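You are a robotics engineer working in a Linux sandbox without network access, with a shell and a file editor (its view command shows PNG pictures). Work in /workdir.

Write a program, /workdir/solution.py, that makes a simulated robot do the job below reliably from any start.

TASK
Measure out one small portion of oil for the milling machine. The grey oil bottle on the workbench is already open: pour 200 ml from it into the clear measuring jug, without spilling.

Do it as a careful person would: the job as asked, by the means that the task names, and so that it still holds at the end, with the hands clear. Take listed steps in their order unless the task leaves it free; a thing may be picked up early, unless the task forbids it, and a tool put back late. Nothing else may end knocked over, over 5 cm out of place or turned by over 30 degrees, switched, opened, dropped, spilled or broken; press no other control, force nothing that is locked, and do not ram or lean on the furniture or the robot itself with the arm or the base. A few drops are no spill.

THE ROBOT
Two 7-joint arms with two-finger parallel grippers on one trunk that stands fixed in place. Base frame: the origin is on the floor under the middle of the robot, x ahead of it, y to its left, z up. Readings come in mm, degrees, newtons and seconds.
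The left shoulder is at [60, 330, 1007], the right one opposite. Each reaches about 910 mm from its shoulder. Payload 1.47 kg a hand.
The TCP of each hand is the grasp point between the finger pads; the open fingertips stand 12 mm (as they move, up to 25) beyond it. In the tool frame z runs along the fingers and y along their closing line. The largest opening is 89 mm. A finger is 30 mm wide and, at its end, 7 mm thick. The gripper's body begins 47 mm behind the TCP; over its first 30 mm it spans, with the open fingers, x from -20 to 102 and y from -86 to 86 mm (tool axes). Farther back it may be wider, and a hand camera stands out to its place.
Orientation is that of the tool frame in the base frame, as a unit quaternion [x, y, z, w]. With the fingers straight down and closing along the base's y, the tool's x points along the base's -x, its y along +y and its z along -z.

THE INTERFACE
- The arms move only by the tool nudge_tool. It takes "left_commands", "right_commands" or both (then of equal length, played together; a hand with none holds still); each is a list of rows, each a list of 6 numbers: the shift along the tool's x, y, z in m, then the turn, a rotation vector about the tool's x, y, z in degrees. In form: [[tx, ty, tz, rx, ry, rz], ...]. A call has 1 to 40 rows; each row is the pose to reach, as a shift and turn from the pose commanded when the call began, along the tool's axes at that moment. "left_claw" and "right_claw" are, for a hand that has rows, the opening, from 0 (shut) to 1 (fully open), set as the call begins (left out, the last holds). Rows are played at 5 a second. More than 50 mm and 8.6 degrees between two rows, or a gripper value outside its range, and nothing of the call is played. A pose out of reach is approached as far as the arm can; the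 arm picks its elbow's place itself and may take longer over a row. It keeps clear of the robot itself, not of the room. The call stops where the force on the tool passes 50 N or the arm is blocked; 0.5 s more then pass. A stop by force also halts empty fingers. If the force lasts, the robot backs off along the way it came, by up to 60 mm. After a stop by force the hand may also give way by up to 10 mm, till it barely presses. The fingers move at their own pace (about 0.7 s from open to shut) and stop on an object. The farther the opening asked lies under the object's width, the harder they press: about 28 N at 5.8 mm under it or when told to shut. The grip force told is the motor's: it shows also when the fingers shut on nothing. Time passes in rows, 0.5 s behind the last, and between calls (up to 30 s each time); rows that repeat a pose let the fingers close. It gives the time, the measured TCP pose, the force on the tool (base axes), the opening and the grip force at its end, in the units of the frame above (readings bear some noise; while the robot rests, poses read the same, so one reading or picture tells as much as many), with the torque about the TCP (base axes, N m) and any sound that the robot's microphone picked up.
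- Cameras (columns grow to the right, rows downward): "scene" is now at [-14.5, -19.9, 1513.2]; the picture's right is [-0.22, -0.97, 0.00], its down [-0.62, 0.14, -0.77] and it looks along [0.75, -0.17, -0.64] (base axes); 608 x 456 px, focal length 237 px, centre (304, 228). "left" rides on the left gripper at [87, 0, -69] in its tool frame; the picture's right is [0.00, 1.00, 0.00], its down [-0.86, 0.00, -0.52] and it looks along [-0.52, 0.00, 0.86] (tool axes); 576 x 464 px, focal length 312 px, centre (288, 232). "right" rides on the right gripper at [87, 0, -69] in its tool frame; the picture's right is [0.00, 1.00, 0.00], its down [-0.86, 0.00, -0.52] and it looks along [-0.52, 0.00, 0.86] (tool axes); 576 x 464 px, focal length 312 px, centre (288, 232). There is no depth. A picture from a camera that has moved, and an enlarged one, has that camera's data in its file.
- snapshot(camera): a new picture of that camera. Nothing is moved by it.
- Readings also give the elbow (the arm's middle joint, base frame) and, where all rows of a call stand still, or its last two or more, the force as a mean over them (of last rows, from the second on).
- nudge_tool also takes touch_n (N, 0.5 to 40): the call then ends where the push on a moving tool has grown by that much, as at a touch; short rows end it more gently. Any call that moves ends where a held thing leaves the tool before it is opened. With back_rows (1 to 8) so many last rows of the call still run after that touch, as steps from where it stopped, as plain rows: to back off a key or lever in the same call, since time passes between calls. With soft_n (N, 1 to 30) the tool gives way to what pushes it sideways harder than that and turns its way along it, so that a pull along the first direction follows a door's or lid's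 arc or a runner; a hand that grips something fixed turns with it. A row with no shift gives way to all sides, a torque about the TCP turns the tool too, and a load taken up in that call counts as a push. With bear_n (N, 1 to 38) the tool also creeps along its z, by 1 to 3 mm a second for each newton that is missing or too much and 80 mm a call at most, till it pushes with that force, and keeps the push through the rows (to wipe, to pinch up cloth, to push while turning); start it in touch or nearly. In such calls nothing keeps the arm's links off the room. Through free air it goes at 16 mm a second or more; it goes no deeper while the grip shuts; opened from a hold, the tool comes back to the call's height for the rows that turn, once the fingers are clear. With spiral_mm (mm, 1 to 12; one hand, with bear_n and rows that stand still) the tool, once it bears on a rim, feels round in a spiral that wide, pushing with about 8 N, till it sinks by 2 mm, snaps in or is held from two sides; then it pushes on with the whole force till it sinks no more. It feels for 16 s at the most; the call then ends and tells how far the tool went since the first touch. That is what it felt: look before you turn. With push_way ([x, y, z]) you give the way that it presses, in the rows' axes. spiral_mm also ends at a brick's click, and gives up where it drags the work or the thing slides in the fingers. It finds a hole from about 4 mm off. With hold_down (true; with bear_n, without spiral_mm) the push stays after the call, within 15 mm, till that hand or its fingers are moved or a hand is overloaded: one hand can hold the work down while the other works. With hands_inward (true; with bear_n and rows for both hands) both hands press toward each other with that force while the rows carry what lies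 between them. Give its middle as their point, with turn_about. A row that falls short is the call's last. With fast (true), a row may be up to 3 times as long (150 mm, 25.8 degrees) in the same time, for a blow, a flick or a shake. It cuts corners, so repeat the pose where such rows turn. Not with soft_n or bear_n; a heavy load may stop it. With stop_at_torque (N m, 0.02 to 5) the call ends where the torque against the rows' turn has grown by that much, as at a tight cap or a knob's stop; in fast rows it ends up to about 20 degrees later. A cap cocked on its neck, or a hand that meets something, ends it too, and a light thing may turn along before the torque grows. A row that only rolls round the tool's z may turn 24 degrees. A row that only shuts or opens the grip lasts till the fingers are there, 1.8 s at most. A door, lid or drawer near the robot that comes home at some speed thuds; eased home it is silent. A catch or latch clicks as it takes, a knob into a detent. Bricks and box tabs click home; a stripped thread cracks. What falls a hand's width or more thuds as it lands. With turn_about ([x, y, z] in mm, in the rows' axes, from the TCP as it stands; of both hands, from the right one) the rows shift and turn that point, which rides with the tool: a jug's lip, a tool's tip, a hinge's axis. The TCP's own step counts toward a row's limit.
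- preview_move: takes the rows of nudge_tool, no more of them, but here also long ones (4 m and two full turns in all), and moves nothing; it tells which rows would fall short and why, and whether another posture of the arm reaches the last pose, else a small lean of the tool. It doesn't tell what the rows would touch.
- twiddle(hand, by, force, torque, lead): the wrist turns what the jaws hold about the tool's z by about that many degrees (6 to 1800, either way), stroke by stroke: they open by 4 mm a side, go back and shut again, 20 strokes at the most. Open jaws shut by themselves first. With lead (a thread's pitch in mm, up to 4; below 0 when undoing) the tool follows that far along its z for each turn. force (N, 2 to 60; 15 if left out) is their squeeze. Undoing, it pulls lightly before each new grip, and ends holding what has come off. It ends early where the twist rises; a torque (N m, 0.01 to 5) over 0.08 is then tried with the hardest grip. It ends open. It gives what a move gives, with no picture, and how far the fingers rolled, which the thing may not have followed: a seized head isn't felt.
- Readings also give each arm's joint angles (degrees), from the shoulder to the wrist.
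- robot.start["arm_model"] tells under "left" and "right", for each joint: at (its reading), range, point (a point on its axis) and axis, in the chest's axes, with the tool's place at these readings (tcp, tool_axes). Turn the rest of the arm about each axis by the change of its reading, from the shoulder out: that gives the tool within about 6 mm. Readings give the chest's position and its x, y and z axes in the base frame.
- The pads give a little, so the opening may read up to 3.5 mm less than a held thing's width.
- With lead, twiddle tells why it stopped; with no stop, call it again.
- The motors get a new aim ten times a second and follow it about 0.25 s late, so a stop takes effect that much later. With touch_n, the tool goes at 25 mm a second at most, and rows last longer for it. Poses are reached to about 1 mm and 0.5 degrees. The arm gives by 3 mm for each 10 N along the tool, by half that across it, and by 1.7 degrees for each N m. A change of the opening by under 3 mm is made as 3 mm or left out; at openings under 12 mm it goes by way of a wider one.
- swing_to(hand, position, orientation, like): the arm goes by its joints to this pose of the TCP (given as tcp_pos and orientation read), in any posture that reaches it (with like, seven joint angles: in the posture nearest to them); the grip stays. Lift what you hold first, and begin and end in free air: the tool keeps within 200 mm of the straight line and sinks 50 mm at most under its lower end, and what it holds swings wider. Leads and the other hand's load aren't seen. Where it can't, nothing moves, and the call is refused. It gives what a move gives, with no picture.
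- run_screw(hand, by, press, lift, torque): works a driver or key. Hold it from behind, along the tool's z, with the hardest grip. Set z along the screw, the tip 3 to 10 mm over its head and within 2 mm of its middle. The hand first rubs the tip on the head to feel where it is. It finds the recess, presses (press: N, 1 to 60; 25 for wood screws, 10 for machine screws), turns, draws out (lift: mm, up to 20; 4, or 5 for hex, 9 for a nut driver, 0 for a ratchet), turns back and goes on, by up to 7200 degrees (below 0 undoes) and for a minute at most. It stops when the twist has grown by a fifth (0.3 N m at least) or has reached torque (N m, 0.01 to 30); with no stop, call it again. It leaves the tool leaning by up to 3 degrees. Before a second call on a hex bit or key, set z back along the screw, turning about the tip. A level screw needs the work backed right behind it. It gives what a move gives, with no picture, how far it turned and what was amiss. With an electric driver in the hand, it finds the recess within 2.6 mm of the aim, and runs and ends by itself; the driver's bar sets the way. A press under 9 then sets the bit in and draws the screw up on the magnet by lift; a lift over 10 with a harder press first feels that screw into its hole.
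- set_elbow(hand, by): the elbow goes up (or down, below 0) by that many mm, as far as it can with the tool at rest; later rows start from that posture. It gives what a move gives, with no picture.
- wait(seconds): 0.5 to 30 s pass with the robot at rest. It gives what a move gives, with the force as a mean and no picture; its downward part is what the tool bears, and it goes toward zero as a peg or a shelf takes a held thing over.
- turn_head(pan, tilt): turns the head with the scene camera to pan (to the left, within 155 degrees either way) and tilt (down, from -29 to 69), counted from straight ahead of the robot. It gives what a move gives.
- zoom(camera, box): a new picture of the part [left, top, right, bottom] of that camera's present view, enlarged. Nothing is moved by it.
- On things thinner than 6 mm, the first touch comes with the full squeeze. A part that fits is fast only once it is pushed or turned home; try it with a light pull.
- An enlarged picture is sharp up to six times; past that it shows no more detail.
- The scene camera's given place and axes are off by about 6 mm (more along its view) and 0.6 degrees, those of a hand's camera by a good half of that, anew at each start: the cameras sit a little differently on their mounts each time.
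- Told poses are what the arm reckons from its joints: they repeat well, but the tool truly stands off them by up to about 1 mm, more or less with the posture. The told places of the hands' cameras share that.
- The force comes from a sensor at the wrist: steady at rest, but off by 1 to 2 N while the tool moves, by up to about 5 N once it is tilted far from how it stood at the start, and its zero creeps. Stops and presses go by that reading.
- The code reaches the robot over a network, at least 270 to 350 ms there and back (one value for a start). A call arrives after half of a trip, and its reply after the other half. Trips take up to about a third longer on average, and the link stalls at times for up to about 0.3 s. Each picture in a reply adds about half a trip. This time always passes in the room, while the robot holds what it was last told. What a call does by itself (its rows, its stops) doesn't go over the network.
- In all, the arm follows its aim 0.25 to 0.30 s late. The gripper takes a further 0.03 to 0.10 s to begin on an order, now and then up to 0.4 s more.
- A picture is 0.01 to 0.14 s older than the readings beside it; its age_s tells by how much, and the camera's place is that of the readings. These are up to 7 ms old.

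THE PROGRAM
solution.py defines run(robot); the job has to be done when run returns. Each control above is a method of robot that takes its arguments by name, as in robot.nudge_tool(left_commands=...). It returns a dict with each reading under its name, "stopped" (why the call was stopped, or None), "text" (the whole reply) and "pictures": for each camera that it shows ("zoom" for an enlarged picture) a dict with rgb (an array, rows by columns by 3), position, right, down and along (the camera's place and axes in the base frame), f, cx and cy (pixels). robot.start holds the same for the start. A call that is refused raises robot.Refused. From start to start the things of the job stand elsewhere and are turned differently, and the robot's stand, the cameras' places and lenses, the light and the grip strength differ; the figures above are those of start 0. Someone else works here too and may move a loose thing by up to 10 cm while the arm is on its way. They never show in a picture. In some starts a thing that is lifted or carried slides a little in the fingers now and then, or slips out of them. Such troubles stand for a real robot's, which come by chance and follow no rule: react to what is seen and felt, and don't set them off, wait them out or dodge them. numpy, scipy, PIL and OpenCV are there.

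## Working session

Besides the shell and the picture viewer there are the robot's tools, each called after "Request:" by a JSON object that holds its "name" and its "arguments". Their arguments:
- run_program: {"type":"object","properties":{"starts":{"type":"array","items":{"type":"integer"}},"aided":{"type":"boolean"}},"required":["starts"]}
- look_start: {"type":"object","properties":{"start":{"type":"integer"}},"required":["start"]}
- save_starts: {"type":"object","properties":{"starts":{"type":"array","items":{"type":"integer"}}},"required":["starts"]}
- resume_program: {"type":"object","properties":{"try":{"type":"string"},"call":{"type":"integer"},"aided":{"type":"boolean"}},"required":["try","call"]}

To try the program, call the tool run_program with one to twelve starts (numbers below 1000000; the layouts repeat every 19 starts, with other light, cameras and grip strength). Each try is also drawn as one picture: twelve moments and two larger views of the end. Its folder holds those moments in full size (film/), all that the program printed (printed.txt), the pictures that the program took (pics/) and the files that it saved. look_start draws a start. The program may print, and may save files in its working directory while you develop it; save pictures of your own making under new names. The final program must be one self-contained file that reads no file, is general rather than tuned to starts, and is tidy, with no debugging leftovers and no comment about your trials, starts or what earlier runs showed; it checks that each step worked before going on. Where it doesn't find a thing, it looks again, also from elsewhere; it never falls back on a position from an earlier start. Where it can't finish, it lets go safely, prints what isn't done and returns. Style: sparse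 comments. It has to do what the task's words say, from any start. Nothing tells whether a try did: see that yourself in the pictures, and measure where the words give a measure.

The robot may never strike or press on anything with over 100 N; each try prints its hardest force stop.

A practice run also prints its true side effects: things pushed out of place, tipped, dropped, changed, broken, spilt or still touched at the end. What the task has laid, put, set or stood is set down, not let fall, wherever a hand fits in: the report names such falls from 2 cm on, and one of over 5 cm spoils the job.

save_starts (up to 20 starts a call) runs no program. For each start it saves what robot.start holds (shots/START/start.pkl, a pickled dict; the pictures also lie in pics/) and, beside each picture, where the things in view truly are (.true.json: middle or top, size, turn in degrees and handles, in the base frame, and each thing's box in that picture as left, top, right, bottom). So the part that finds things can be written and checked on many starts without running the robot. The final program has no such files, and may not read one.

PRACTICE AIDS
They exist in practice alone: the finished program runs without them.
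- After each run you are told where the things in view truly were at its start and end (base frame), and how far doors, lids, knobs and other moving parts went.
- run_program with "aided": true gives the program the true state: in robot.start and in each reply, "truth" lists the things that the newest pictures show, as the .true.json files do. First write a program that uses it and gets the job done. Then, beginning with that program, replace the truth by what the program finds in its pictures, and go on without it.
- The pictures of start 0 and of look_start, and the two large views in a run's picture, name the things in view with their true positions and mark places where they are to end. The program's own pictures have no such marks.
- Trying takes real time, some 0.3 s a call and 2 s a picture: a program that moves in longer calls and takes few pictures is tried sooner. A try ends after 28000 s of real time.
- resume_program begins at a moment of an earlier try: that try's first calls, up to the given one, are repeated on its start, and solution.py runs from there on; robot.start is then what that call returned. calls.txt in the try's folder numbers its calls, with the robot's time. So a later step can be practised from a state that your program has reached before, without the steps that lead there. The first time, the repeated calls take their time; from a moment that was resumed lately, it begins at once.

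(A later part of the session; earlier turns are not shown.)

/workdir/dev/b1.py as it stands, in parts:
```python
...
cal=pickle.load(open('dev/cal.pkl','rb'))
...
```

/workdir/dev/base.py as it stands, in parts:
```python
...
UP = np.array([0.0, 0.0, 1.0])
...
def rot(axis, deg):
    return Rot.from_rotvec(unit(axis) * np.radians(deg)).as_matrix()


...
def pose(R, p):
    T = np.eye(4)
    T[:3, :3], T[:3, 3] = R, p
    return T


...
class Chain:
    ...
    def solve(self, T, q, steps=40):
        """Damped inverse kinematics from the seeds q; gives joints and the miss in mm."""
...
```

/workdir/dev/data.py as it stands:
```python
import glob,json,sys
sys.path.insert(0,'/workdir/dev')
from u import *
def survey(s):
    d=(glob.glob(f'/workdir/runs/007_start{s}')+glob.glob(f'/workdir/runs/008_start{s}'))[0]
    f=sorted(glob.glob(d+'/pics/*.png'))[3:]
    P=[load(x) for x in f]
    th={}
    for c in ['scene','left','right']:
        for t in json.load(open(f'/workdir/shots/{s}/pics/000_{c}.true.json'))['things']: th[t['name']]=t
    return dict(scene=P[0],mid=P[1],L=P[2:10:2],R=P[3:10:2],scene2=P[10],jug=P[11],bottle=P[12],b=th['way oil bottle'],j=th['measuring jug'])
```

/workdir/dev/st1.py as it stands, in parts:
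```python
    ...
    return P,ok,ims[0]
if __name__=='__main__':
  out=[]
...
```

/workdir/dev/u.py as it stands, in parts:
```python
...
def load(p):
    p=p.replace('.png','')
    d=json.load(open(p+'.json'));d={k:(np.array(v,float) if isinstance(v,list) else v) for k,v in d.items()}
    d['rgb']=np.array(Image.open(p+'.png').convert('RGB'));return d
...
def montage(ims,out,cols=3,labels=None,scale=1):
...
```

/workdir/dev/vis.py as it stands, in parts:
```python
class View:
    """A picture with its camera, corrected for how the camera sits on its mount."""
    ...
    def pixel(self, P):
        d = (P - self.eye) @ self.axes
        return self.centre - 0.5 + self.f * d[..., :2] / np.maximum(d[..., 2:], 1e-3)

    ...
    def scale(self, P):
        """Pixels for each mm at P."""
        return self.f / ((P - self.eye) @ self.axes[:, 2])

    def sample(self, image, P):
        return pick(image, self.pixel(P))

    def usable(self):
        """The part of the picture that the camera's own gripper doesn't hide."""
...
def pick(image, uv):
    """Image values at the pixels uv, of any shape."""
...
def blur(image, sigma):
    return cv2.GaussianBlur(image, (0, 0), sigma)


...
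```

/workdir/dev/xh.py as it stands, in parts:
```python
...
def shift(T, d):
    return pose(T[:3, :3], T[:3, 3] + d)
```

View /tmp/m.png

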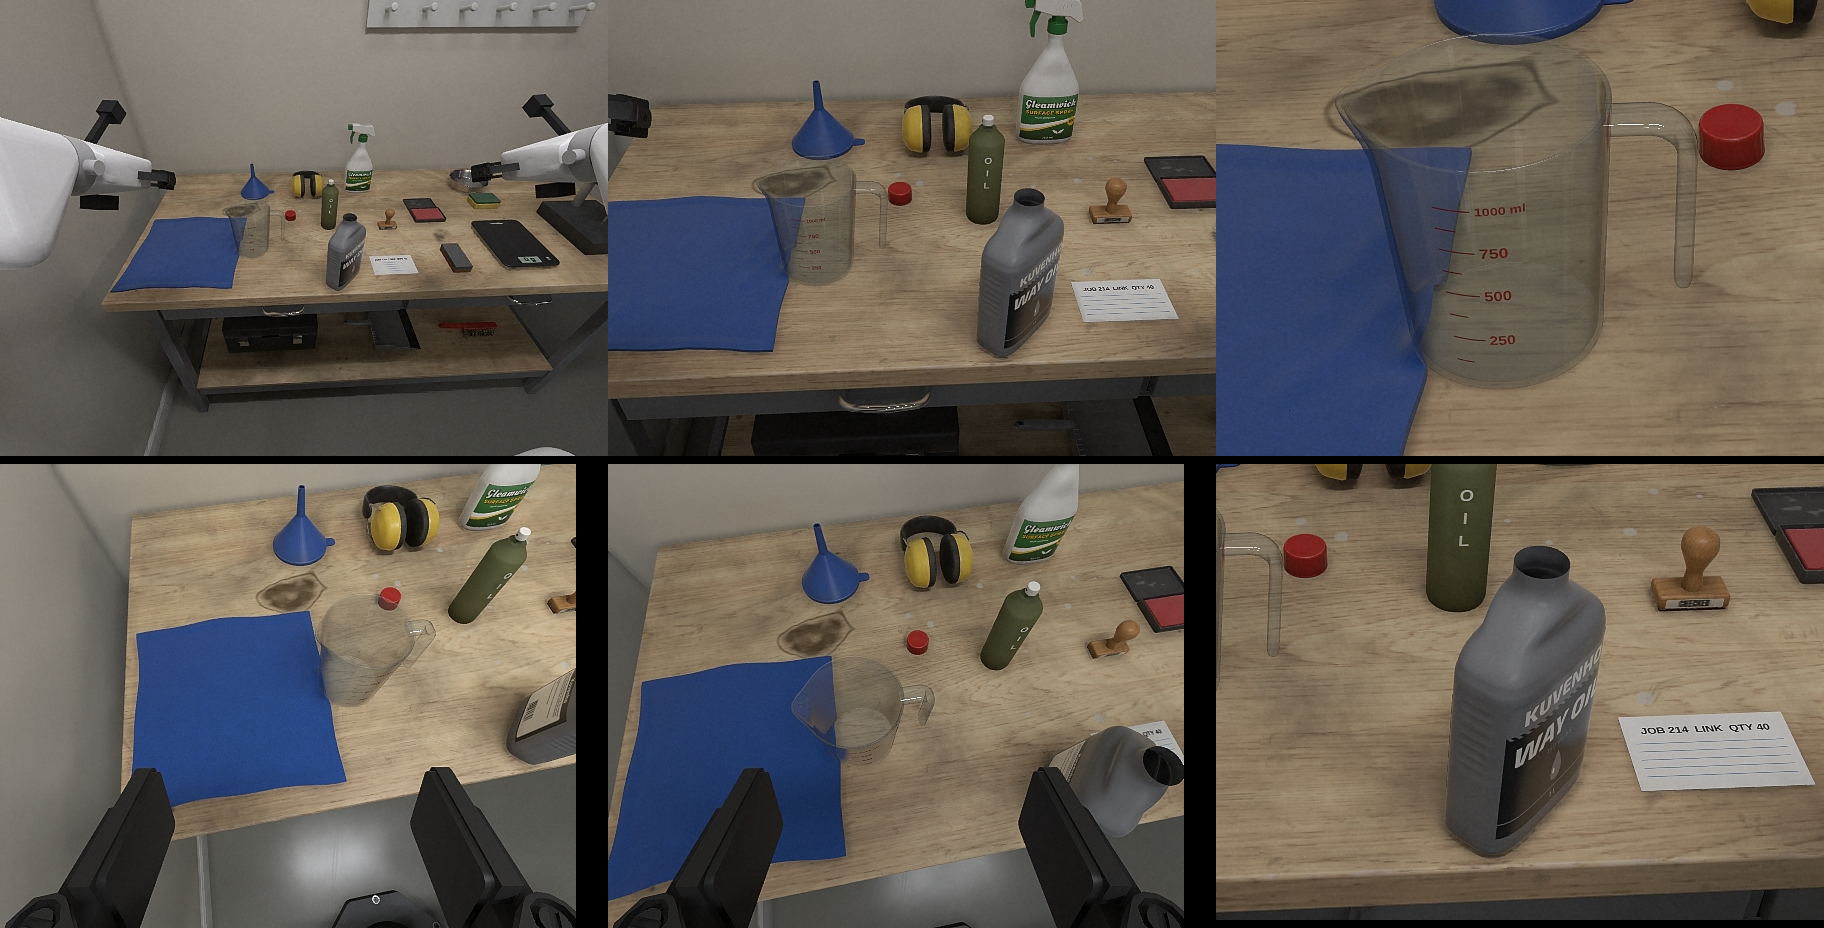

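```bash
cd /workdir; cat > dev/m1.py <<'E'
from data import *
montage([survey(s)['mid']['rgb'] for s in range(18)],'/tmp/m.png',5,list(range(18)),0.66)
montage([survey(s)['jug']['rgb'] for s in range(18)],'/tmp/m2.png',5,list(range(18)),0.66)
E
cd dev; python3 m1.py
```

```text
(no output)
```

View /tmp/m.png

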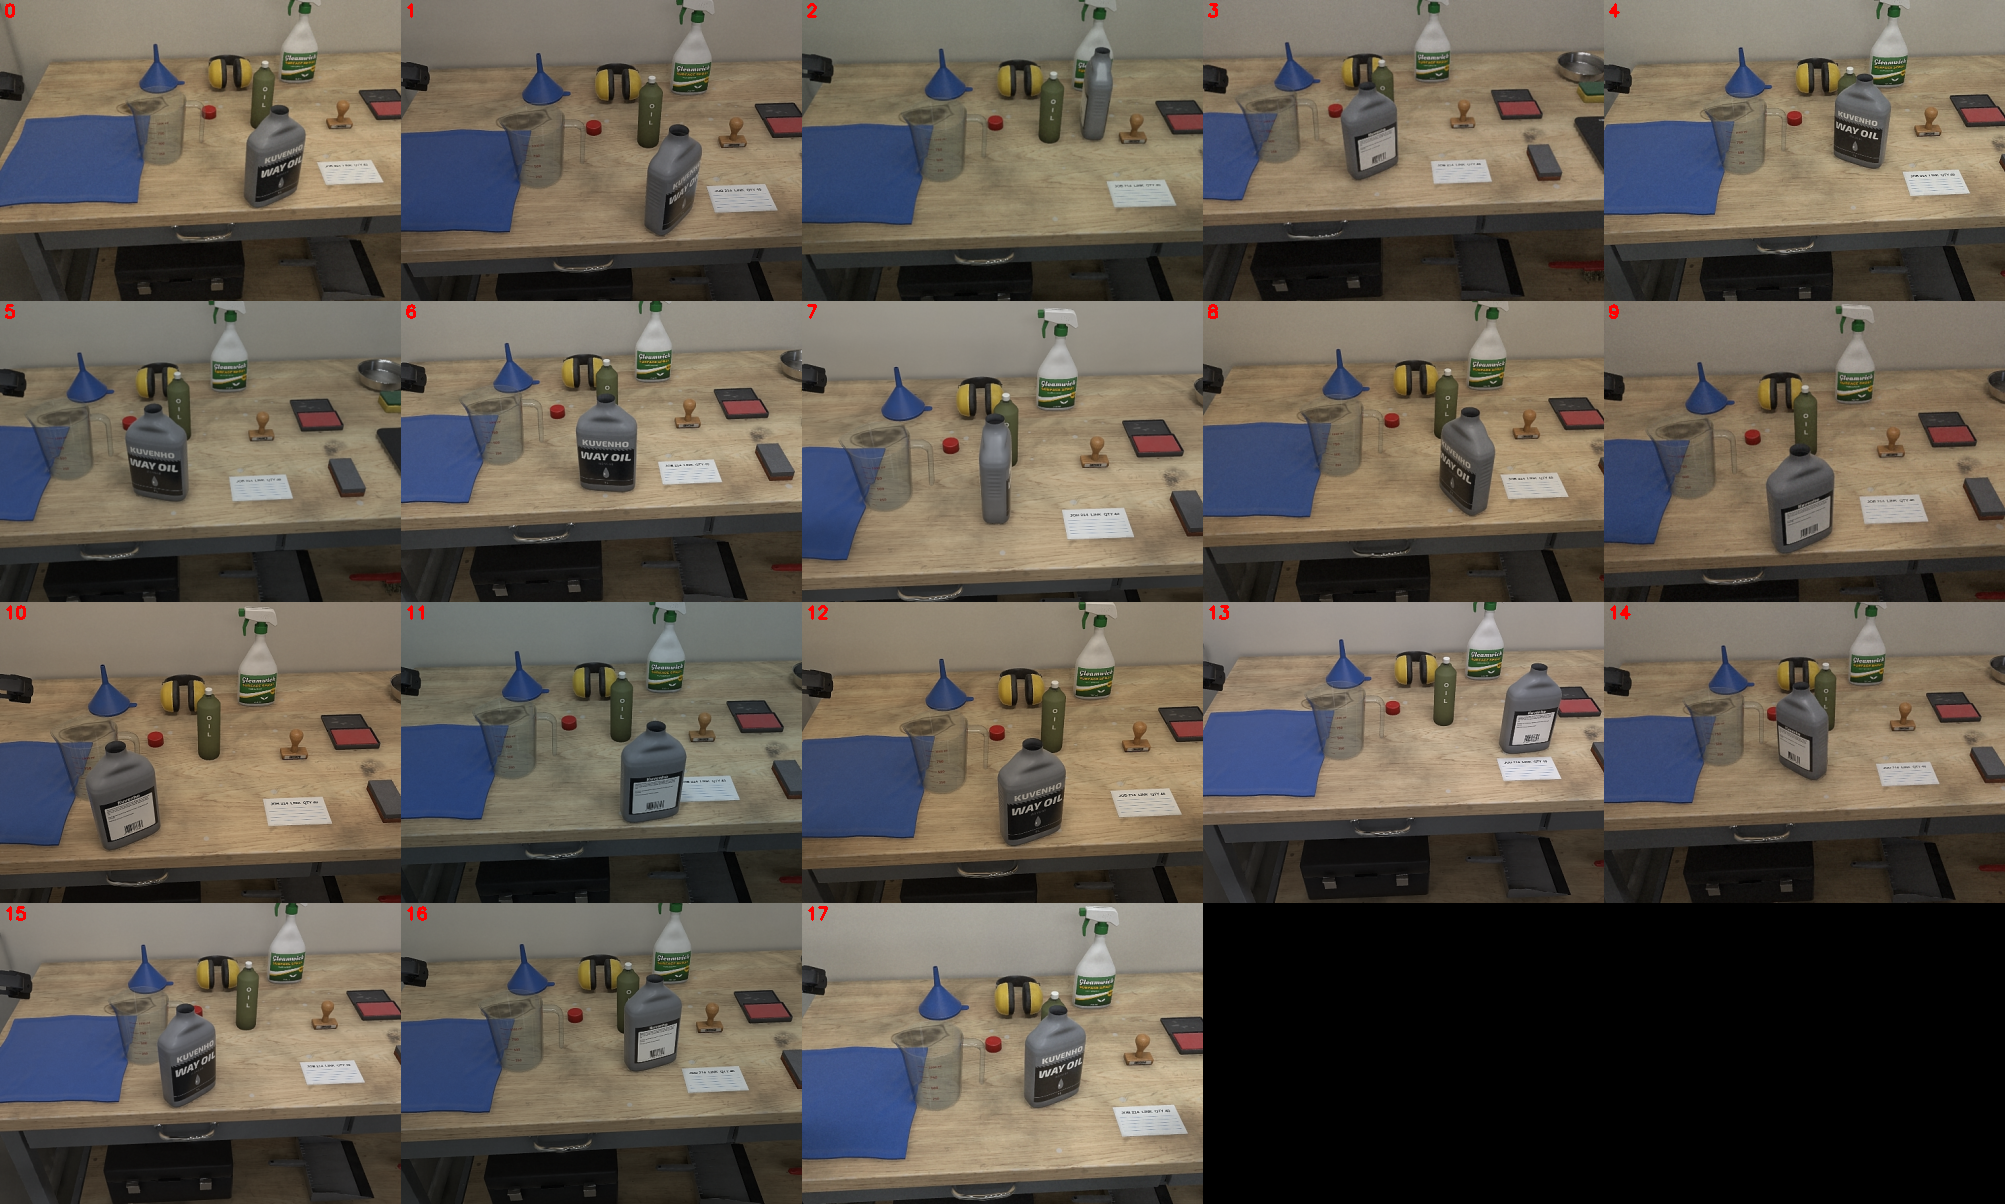

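View /tmp/m2.png

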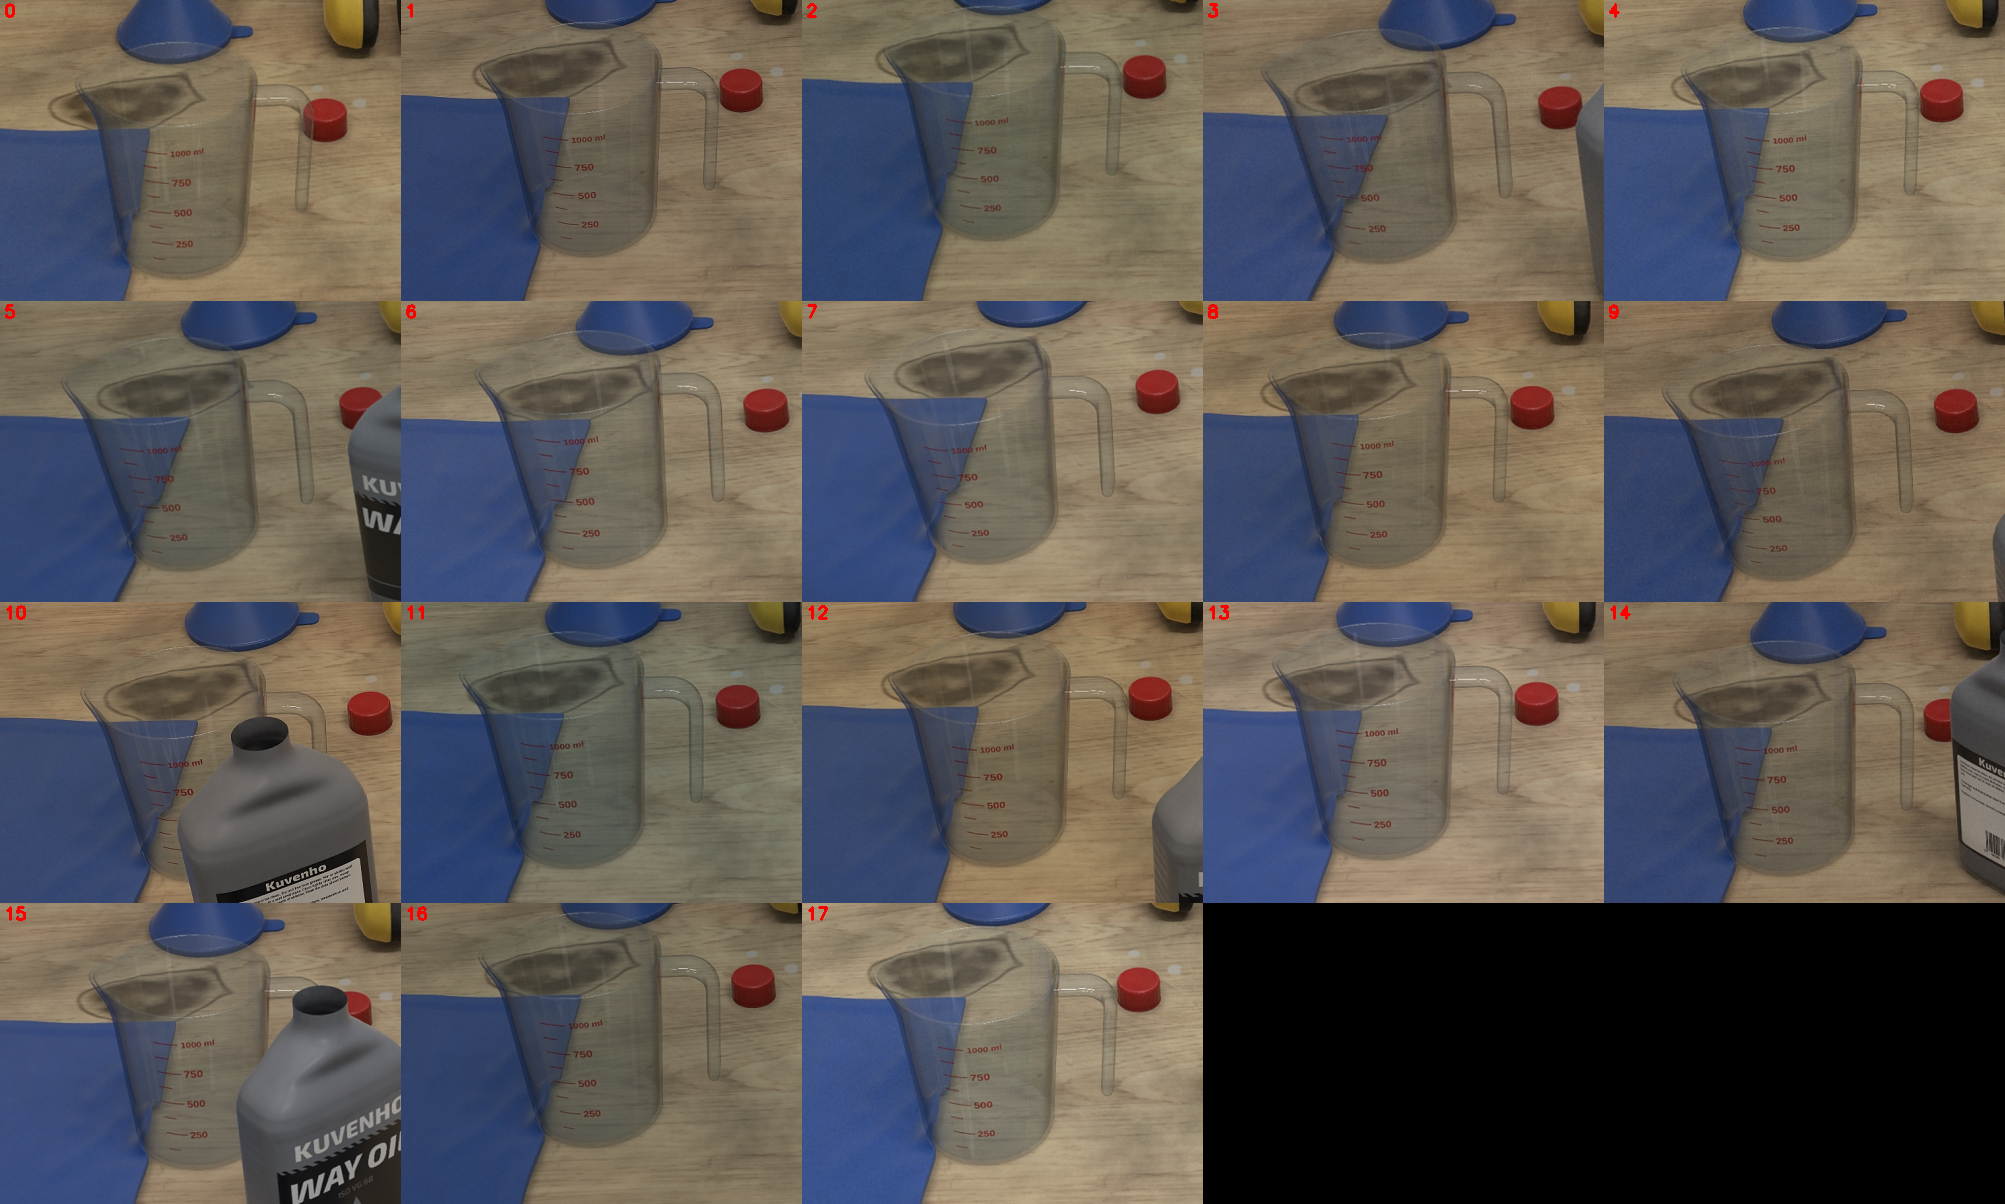

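```bash
cd /workdir/dev; cat c1.py; cat b1.py | head -50; cat > lib.py <<'E'
import pickle,time
from data import *
exec(open('/workdir/dev/base.py').read()+open('/workdir/dev/vis.py').read())
CAL=pickle.load(open('/workdir/dev/cal.pkl','rb'))
def views(s):
    S=survey(s); z,m=CAL[s]
    V={k:View(S[k],'scene',m['scene']) for k in ('scene','mid','scene2','jug','bottle')}
    V['L']=[View(p,'left',m['left']) for p in S['L']]; V['R']=[View(p,'right',m['right']) for p in S['R']]
    V['z']=z; V['b']=S['b']; V['j']=S['j']
    return V
E
cat > m2.py <<'E'
from lib import *
out=[]
for s in range(18):
    V=views(s); b=V['b']; T=pose(rot(UP,b['yaw']),[b['centre'][0],b['centre'][1],880])
    row=[]
    for v in (V['mid'],V['L'][2],V['R'][2]):
        lg=np.log(blur(v.rgb.astype(np.float32),1.0)+8)
        ch=np.dstack([lg[...,0]-lg[...,2],lg[...,1]-(lg[...,0]+lg[...,2])/2,lg.mean(2)])
        gx,gy=np.meshgrid(np.arange(620,950,10),np.arange(-450,100,10))
        P=np.dstack([gx,gy,np.full_like(gx,880)]).reshape(-1,3).astype(float)
        ok=v.sample(v.usable(),P)>250
        bench=np.median(v.sample(ch,P)[ok],0)
        Q=np.array([[x,0,z] for x in (-20,0,20) for z in (150,160,170)],float)@T[:3,:3].T+T[:3,3]
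        ok=v.sample(v.usable(),Q)>250
        bo=np.median(v.sample(ch,Q)[ok],0) if ok.any() else np.full(3,np.nan)
        row.append((bench,bo-bench))
    print(s,' | '.join('%5.2f %5.2f %4.2f d %5.2f %5.2f %5.2f'%(*a,*b) for a,b in row))
E
python3 m2.py
```

```text
import sys,time,pickle;sys.path.insert(0,'dev')
from data import *
exec(open('dev/base.py').read()+open('dev/vis.py').read())
np.set_printoptions(precision=1,suppress=True,linewidth=200)
out={}
for s in range(18):
    S=survey(s);t=time.time()
    V=[View(S['mid'],'scene')]+[View(S['L'][k],'left') for k in (0,2)]+[View(S['R'][k],'right') for k in (0,2)]
    z,m,M=calibrate(V,880.)
    e=np.concatenate([(a.on_plane(ua, z) - b.on_plane(ub, z))[:, :2] for a, ua, b, ub in M]);e=np.linalg.norm(e,axis=1)
    print(s,round(time.time()-t,1),round(z,1),len(e),sum(len(x[1]) for x in M if x[0].camera=='scene'),np.percentile(e,[50,80]),m['scene'],m['left'],m['right'])
    out[s]=(z,m)
pickle.dump(out,open('dev/cal.pkl','wb'))
import sys,time,pickle;sys.path.insert(0,'dev')
from data import *
exec(open('dev/base.py').read()+open('dev/vis.py').read())
cal=pickle.load(open('dev/cal.pkl','rb'))
ims=[]
for s,ax in ((6,0),(13,0),(0,0),(7,1),(2,1)):
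    S=survey(s);v=View(S['bottle'],'scene',cal[s][1]['scene'])
    c=np.array(S['b']['centre']);c[2]=880;d=flat(S['b']['yaw']+90*ax)
    if d[1]>0:d=-d
    a,z=np.meshgrid(np.arange(-70,70,0.36),np.arange(250,-50,-0.36))
    im=np.ascontiguousarray(v.sample(v.rgb,c+a[...,None]*d+z[...,None]*UP))
    im=np.clip(im*1.5,0,255).astype(np.uint8)
    for zz in range(0,241,20): cv2.line(im,(0,int((250-zz)/.36)),(400,int((250-zz)/.36)),(255,0,0) if zz%100 else (0,0,255),1)
    for aa in range(-60,61,20): cv2.line(im,(int((aa+70)/.36),0),(int((aa+70)/.36),900),(255,0,0) if aa else (0,0,255),1)
    ims.append(im)
montage(ims,'pics/a.png',5)
0  0.38  0.05 4.93 d -0.35 -0.05 -0.20 |  0.30  0.07 5.00 d -0.33 -0.05 -0.23 |  0.38  0.05 4.95 d -0.34 -0.05 -0.26
1  0.34  0.04 4.77 d -0.38 -0.05  0.00 |  0.33  0.05 4.86 d -0.34 -0.05 -0.40 |  0.32  0.04 4.92 d -0.30 -0.05 -1.21
2  0.31  0.07 4.81 d -0.36 -0.05  0.22 |  0.26  0.04 4.76 d -0.33 -0.05 -0.28 |  0.32  0.04 4.86 d -0.36 -0.06 -0.07
3  0.32  0.04 4.97 d -0.34 -0.05 -0.34 |  0.47  0.02 5.00 d -0.34 -0.05 -0.22 |  0.28  0.05 5.04 d -0.34 -0.05 -0.36
4  0.32  0.05 4.97 d -0.35 -0.05 -0.25 |  0.31  0.04 4.87 d -0.33 -0.05 -0.23 |  0.28  0.06 4.81 d -0.36 -0.05 -0.16
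5  0.27  0.05 4.88 d -0.36 -0.05 -0.34 |  0.33  0.04 4.96 d -0.35 -0.05 -0.24 |  0.27  0.05 4.81 d -0.37 -0.06 -0.22
6  0.28  0.04 4.98 d -0.35 -0.05 -0.24 |  0.37  0.04 5.03 d -0.34 -0.05 -0.26 |  0.33  0.04 4.94 d -0.36 -0.05 -0.23
7  0.31  0.05 4.92 d -0.37 -0.05  0.05 |  0.32  0.05 4.83 d -0.25 -0.06 -0.59 |  0.33  0.03 4.94 d -0.35 -0.05 -0.33
8  0.39  0.05 4.87 d -0.35 -0.05 -0.21 |  0.36  0.05 4.88 d -0.34 -0.05 -0.33 |  0.29  0.06 4.78 d -0.34 -0.06 -0.75
9  0.38  0.04 4.78 d -0.36 -0.05 -0.29 |  0.42  0.06 4.86 d -0.35 -0.05 -0.25 |  0.39  0.05 4.97 d -0.27 -0.01 -0.90
10  0.43  0.05 4.87 d -0.38 -0.06 -0.34 |  0.41  0.06 4.92 d -0.31 -0.05 -1.28 |  0.39  0.05 4.87 d   nan   nan   nan
11  0.18  0.06 4.76 d -0.37 -0.05 -0.20 |  0.21  0.04 4.93 d -0.35 -0.05 -0.49 |  0.38  0.04 4.83 d -0.22 -0.06 -1.09
12  0.43  0.06 4.84 d -0.37 -0.06 -0.22 |  0.37  0.06 4.99 d   nan   nan   nan |  0.41  0.05 5.02 d   nan   nan   nan
13  0.29  0.02 5.07 d -0.35 -0.05 -0.28 |  0.26  0.02 4.87 d -0.35 -0.05 -0.16 |  0.30  0.03 4.77 d -0.35 -0.05 -0.24
14  0.34  0.04 4.90 d -0.34 -0.05 -0.36 |  0.32  0.04 5.10 d -0.33 -0.05 -0.33 |  0.31  0.05 4.92 d -0.36 -0.06 -0.14
15  0.30  0.04 5.00 d -0.35 -0.05 -0.28 |  0.27  0.05 4.96 d -0.34 -0.05 -0.43 |  0.39  0.04 4.97 d -0.36 -0.05 -0.29
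16  0.28  0.05 4.81 d -0.36 -0.05 -0.27 |  0.29  0.04 4.86 d -0.35 -0.05 -0.12 |  0.28  0.03 4.72 d -0.36 -0.05 -0.20
17  0.29  0.04 4.98 d -0.36 -0.05 -0.15 |  0.41  0.04 4.87 d -0.35 -0.05 -0.11 |  0.32  0.03 4.66 d -0.36 -0.05 -0.19
```

```bash
cd /workdir/dev; cat > fitb.py <<'E'
from lib import *
def tint(rgb,s=0.8):
    r,g,b=np.moveaxis(np.log(blur(rgb.astype(np.float32),s)+8),2,0)
    return np.dstack([r-b,2*g-r-b])
def benchtint(v,z):
    gx,gy=np.meshgrid(np.arange(620,1000,10.),np.arange(-500,150,10.))
    P=np.dstack([gx,gy,np.full_like(gx,z)]).reshape(-1,3)
    return np.median(v.sample(tint(v.rgb),P)[v.sample(v.usable(),P)>250],0)
def like(v,ref):
    return np.clip(1.1-np.linalg.norm(tint(v.rgb)-ref+[0.35,0.1],axis=2)/0.33,0,1).astype(np.float32)
def rings(table,n=48):
    t=np.linspace(0,2*np.pi,n,endpoint=False); c,s=np.cos(t),np.sin(t)
    return np.concatenate([np.c_[a*np.sign(c)*np.abs(c)**(2/e),b*np.sign(s)*np.abs(s)**(2/e),np.full(n,z)] for z,a,b,e in table])
def outline(parts,v,T,step=5):
    hulls=[]
    for X in parts:
        uv=v.pixel(X@T[:3,:3].T+T[:3,3]).astype(np.float32)
        i=cv2.convexHull(uv,returnPoints=False)[:,0]
        hulls.append((i,uv[i]))
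    out=[];off=0
    for k,(i,uv) in enumerate(hulls):
        X=parts[k]; j=np.roll(i,-1); e=np.roll(uv,-1,0)-uv; L=np.linalg.norm(e,axis=1)+1e-9
        cum=np.r_[0,np.cumsum(L)]; s=np.arange(0,cum[-1],step*v.scale(T[:3,3]+T[:3,2]*100))
        a=np.minimum(np.searchsorted(cum,s,'right')-1,len(L)-1); w=((s-cum[a])/L[a])[:,None]
        p=uv[a]+w*e[a]; keep=np.ones(len(p),bool)
        for m,(_,o) in enumerate(hulls):
            if m!=k:
                eo=np.roll(o,-1,0)-o; no=np.c_[eo[:,1],-eo[:,0]]/(np.linalg.norm(eo,axis=1,keepdims=True)+1e-9)
                keep&=((p[:,None]-o)*no).sum(2).max(1)>0.5
        out.append(((i[a]+off)[keep],(j[a]+off)[keep],w[keep],(np.c_[e[:,1],-e[:,0]]/L[:,None])[a][keep])); off+=len(X)
    return [np.concatenate(x) for x in zip(*out)]
def edges(v,img,mask,uv,n,reach,sc):
    t=np.arange(-reach-3,reach+3.01,0.25)*sc
    P=uv[:,None]+t[:,None]*n[:,None]
    prof=pick(img,P); ok=pick(mask,P).min(1)>250
    c=np.cumsum(prof,1); k=8
    r=(2*c[:,k:-k]-c[:,:-2*k]-c[:,2*k:])/k
    a=r.argmax(1); st=r.max(1)
    return uv+n*(t[k:-k][a]+0.125*sc)[:,None], ok&(st>0.4)
TAB=np.array([[0,54,25,4.5],[6,58.5,29,4.5],[135,58.5,29,4.5],[150,56,28,4.],[160,51,27,3.5],[170,41,25,3],[180,30,22,2.5],[190,19,18,2],[195,17,17,2],[210,17,17,2]],float)
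def parts(tab): return [rings(tab[:8]),rings(tab[7:])]
if __name__=='__main__':
    D=[]
    for s in range(18):
        V=views(s); b=V['b']; T=pose(rot(UP,b['yaw']),[b['centre'][0],b['centre'][1],880])
        ref={'scene':benchtint(V['mid'],880),'left':benchtint(V['L'][2],880),'right':benchtint(V['R'][2],880)}
        if s<4: print([np.round(benchtint(v,880),2).tolist() for v in V['L']+[V['scene'],V['mid'],V['bottle']]])
        for v in [V['bottle'],V['L'][0],V['L'][2],V['R'][0],V['R'][2]]:
            D.append((s,v,like(v,ref[v.camera]),v.usable(),T))
    tab=TAB.copy(); shift=np.zeros((len(D),2))
    for it,reach in enumerate([6,4,3,3,3]):
        E=[]
        for k,(s,v,img,mask,T) in enumerate(D):
            pp=parts(tab); X=np.concatenate(pp); i,j,w,n=outline(pp,v,T)
            uv=v.pixel((X[i]*(1-w)+X[j]*w)@T[:3,:3].T+T[:3,3]); sc=v.scale(T[:3,3]+UP*100)
            q,ok=edges(v,img,mask,uv+shift[k]*sc,n,reach,sc)
            if ok.sum()>40: E.append((k,v,T,i[ok],j[ok],w[ok],n[ok],q[ok],sc))
        def res(x,store=False):
            t=tab.copy(); t[:,1:3]=x[:20].reshape(10,2); t[:,3]=x[20:30]; t[9,0]=x[30]; t[0,0]=x[31]
            X=np.concatenate(parts(t)); o=[]
            for k,v,T,i,j,w,n,q,sc in E:
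                e=((q-v.pixel((X[i]*(1-w)+X[j]*w)@T[:3,:3].T+T[:3,3]))*n).sum(1)/sc
                d=np.linalg.solve(n.T@n+0.5*np.eye(2),n.T@e)
                if store: shift[k]=d
                o.append(e-n@d)
            return t if store else np.r_[np.concatenate(o),(x[:20]-TAB[:,1:3].ravel())*1,(x[20:30]-TAB[:,3])*3,x[31]*20]
        r=least_squares(res,np.r_[tab[:,1:3].ravel(),tab[:,3],tab[9,0],tab[0,0]],loss='soft_l1',f_scale=0.7,max_nfev=6)
        tab=res(r.x,True); print(it,len(E),np.percentile(np.abs(r.fun),[50,90]),np.abs(shift).mean(0),shift[0::5].mean(0))
    print(tab)
    ims=[]
    for k in (0,5,10,30,35,7,9,32):
        s,v,img,mask,T=D[k]; pp=parts(tab); X=np.concatenate(pp); i,j,w,n=outline(pp,v,T,3)
        uv=v.pixel((X[i]*(1-w)+X[j]*w)@T[:3,:3].T+T[:3,3]); im=v.rgb.copy() if k%2==0 else np.dstack([(img*255).astype(np.uint8)]*3)
        for p in uv: cv2.circle(im,tuple(np.round(p).astype(int)),1,(255,0,0),-1)
        ims.append(im)
    montage(ims,'/tmp/m.png',4,scale=0.85)
E
time python3 fitb.py
```

```text
[[0.30000001192092896, 0.12999999523162842], [0.30000001192092896, 0.14000000059604645], [0.30000001192092896, 0.14000000059604645], [0.3100000023841858, 0.12999999523162842], [0.3799999952316284, 0.10999999940395355], [0.3799999952316284, 0.10999999940395355], [0.38999998569488525, 0.10999999940395355]]
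[[0.3199999928474426, 0.10000000149011612], [0.33000001311302185, 0.10000000149011612], [0.33000001311302185, 0.10000000149011612], [0.33000001311302185, 0.10000000149011612], [0.3400000035762787, 0.07999999821186066], [0.3400000035762787, 0.07999999821186066], [0.3400000035762787, 0.07999999821186066]]
[[0.25999999046325684, 0.07999999821186066], [0.25999999046325684, 0.07999999821186066], [0.25999999046325684, 0.07999999821186066], [0.25999999046325684, 0.07999999821186066], [0.30000001192092896, 0.15000000596046448], [0.30000001192092896, 0.15000000596046448], [0.3100000023841858, 0.15000000596046448]]
[[0.4699999988079071, 0.03999999910593033], [0.47999998927116394, 0.05000000074505806], [0.47999998927116394, 0.05000000074505806], [0.4699999988079071, 0.05000000074505806], [0.3199999928474426, 0.07000000029802322], [0.3199999928474426, 0.07000000029802322], [0.3199999928474426, 0.07000000029802322]]
0 19 [0.4 1.2] [0.2 0.2] [-0.  -0.5]
1 19 [0.4 1.2] [0.3 0.4] [-0.1 -1.5]
2 20 [0.4 1.2] [0.3 0.5] [-0.1 -2.2]
3 20 [0.4 1.2] [0.3 0.5] [-0.1 -2.1]
4 19 [0.4 1.1] [0.3 0.6] [-0.1 -2.8]
[[  0.   56.8  28.2   4.1]
 [  6.   58.7  30.6   2.6]
 [135.   58.7  28.8   4.3]
 [150.   57.4  27.8   3.9]
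 [160.   50.8  25.    3.5]
 [170.   41.   24.8   4.6]
 [180.   29.5  23.    2.6]
 [190.   18.2  19.8   1.7]
 [195.   17.   17.    2. ]
 [207.5  16.3  16.3   1.9]]/workdir/dev/fitb.py:13: RuntimeWarning: divide by zero encountered in power
  return np.concatenate([np.c_[a*np.sign(c)*np.abs(c)**(2/e),b*np.sign(s)*np.abs(s)**(2/e),np.full(n,z)] for z,a,b,e in table])
/workdir/dev/fitb.py:13: RuntimeWarning: invalid value encountered in multiply
  return np.concatenate([np.c_[a*np.sign(c)*np.abs(c)**(2/e),b*np.sign(s)*np.abs(s)**(2/e),np.full(n,z)] for z,a,b,e in table])

real	0m5.653s
user	0m6.462s
sys	0m0.380s
```

View /tmp/m.png

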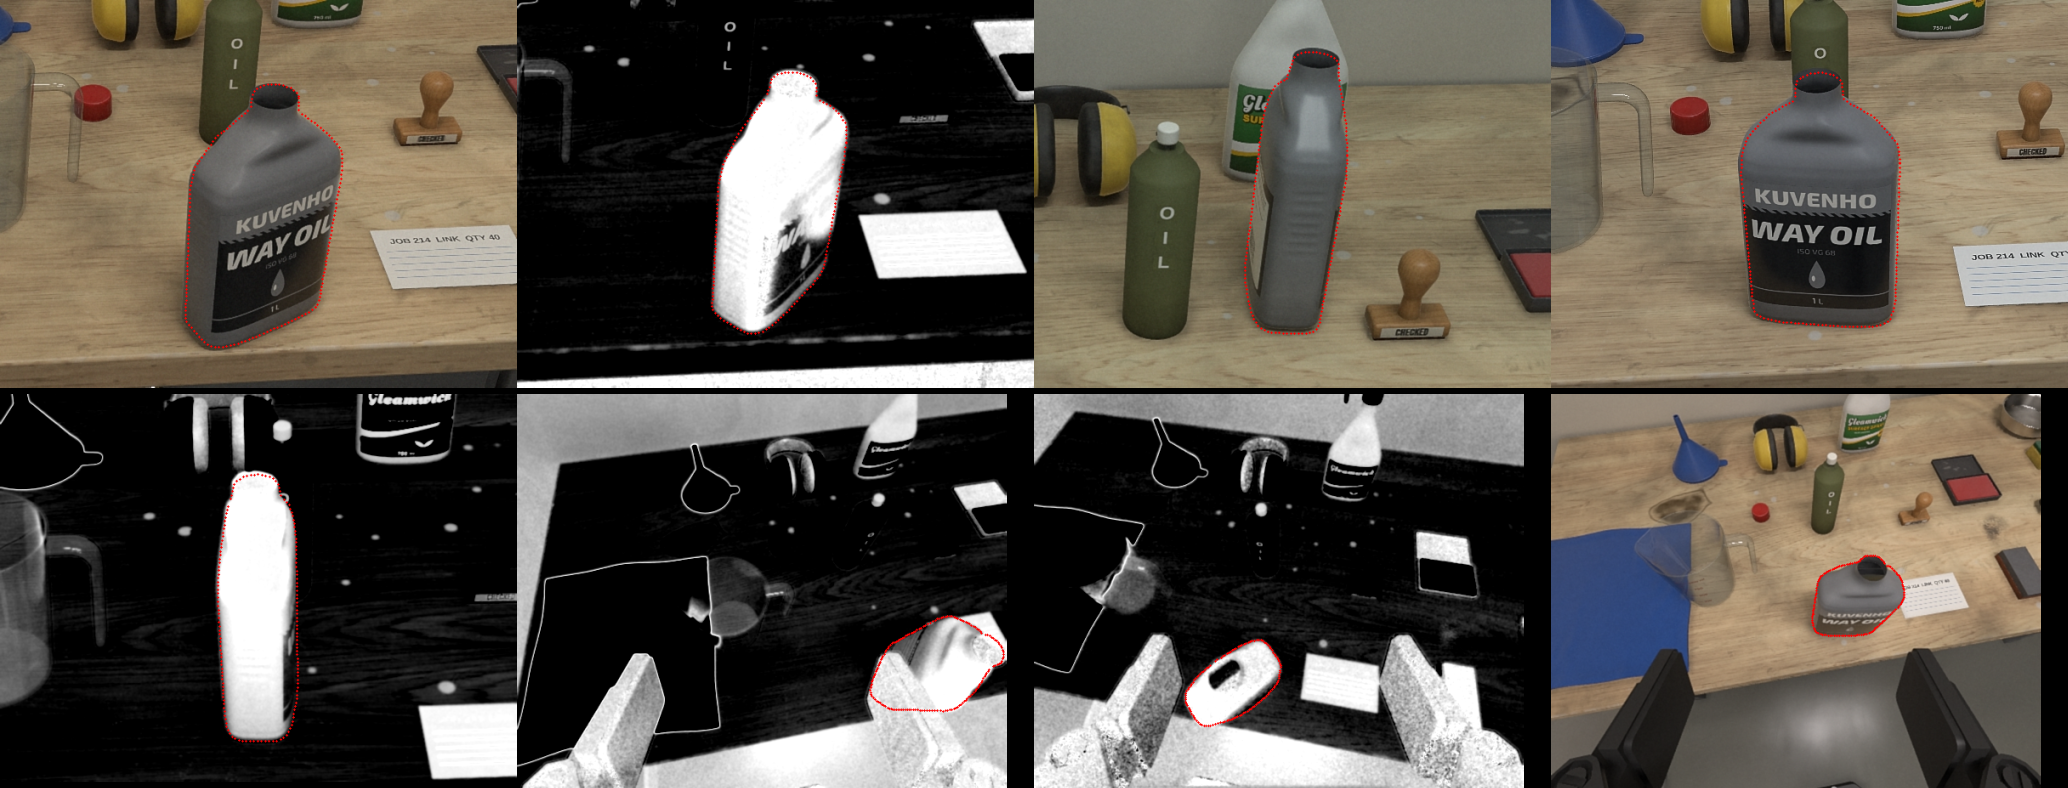

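```bash
cd /workdir/dev; python3 - <<'E'
s=open('fitb.py').read()
s=s.replace("t=np.arange(-reach-3,reach+3.01,0.25)*sc","t=np.arange(-reach*sc-3.5,reach*sc+3.51,0.25)").replace("k=8\n","k=14\n").replace("+0.125*sc)","+0.125)")
s=s.replace("0.5*np.eye(2)","8*np.eye(2)").replace("o.append(e-n@d)","o.append(e-n@d); o.append(d*2.8)").replace("if s<4: print","if s<0: print")
s=s.replace("loss='soft_l1'","bounds=(np.r_[np.full(20,5),np.full(10,1.9),190,-5],np.r_[np.full(20,70),np.full(10,8),230,5]),loss='soft_l1'").replace("max_nfev=6","max_nfev=12")
open('fitb.py','w').write(s)
E
time python3 fitb.py
```

```text
0 67 [0.7 1.9] [0.8 0.8] [ 0.  -0.4]
1 66 [0.7 1.8] [0.8 0.9] [-0.  -0.6]
2 66 [0.6 1.7] [0.8 0.9] [-0.  -0.5]
3 66 [0.7 1.8] [0.8 0.9] [-0.  -0.5]
4 66 [0.6 1.8] [0.8 0.8] [ 0.  -0.5]
[[  0.   53.7  24.9   4.2]
 [  6.   56.7  26.    4.4]
 [135.   57.8  27.9   4.3]
 [150.   57.4  27.7   4.2]
 [160.   53.   25.7   3.5]
 [170.   41.1  24.5   2.4]
 [180.   32.4  23.5   2.7]
 [190.   18.2  20.6   1.9]
 [195.   17.   17.    2. ]
 [210.3  15.5  15.3   2. ]]
real	0m7.514s
user	0m10.383s
sys	0m0.336s
```

```bash
cd /workdir/dev; cat > j2.py <<'E'
from lib import *
import sys
m=CAL[1][1]
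A=View(load('/workdir/runs/005_start1/pics/025_zoom'),'scene',None)
B=View(load('/workdir/runs/005_start1/pics/028_zoom'),'right',m['right'])
C=views(1)['jug']
print(A.eye,B.eye,C.eye)
def draw(v,T,r0,r1,H,k=2):
    im=cv2.resize(np.clip(v.rgb*1.3,0,255).astype(np.uint8),None,fx=k,fy=k,interpolation=cv2.INTER_CUBIC)
    t=np.radians(np.arange(0,360,6))
    for z,r in ((0,r0),(H,r1)):
        P=np.c_[r*np.cos(t),r*np.sin(t),0*t+z]@T[:3,:3].T+T[:3,3]
        for p in v.pixel(P): cv2.circle(im,tuple(np.round((p+.5)*k-.5).astype(int)),1,(0,255,0),-1)
    return im
T=pose(rot([1,0,0],2),[698,126,880+1.7])
montage([draw(v,T,48,59,145)[:,150:1100] for v in (C,B)],'/tmp/m.png',2)
E
python3 j2.py
```

```text
[ -12.2   12.7 1514.6] [ 444.9  -37.9 1065.7] [  -9.2   -4.2 1513.5]
```

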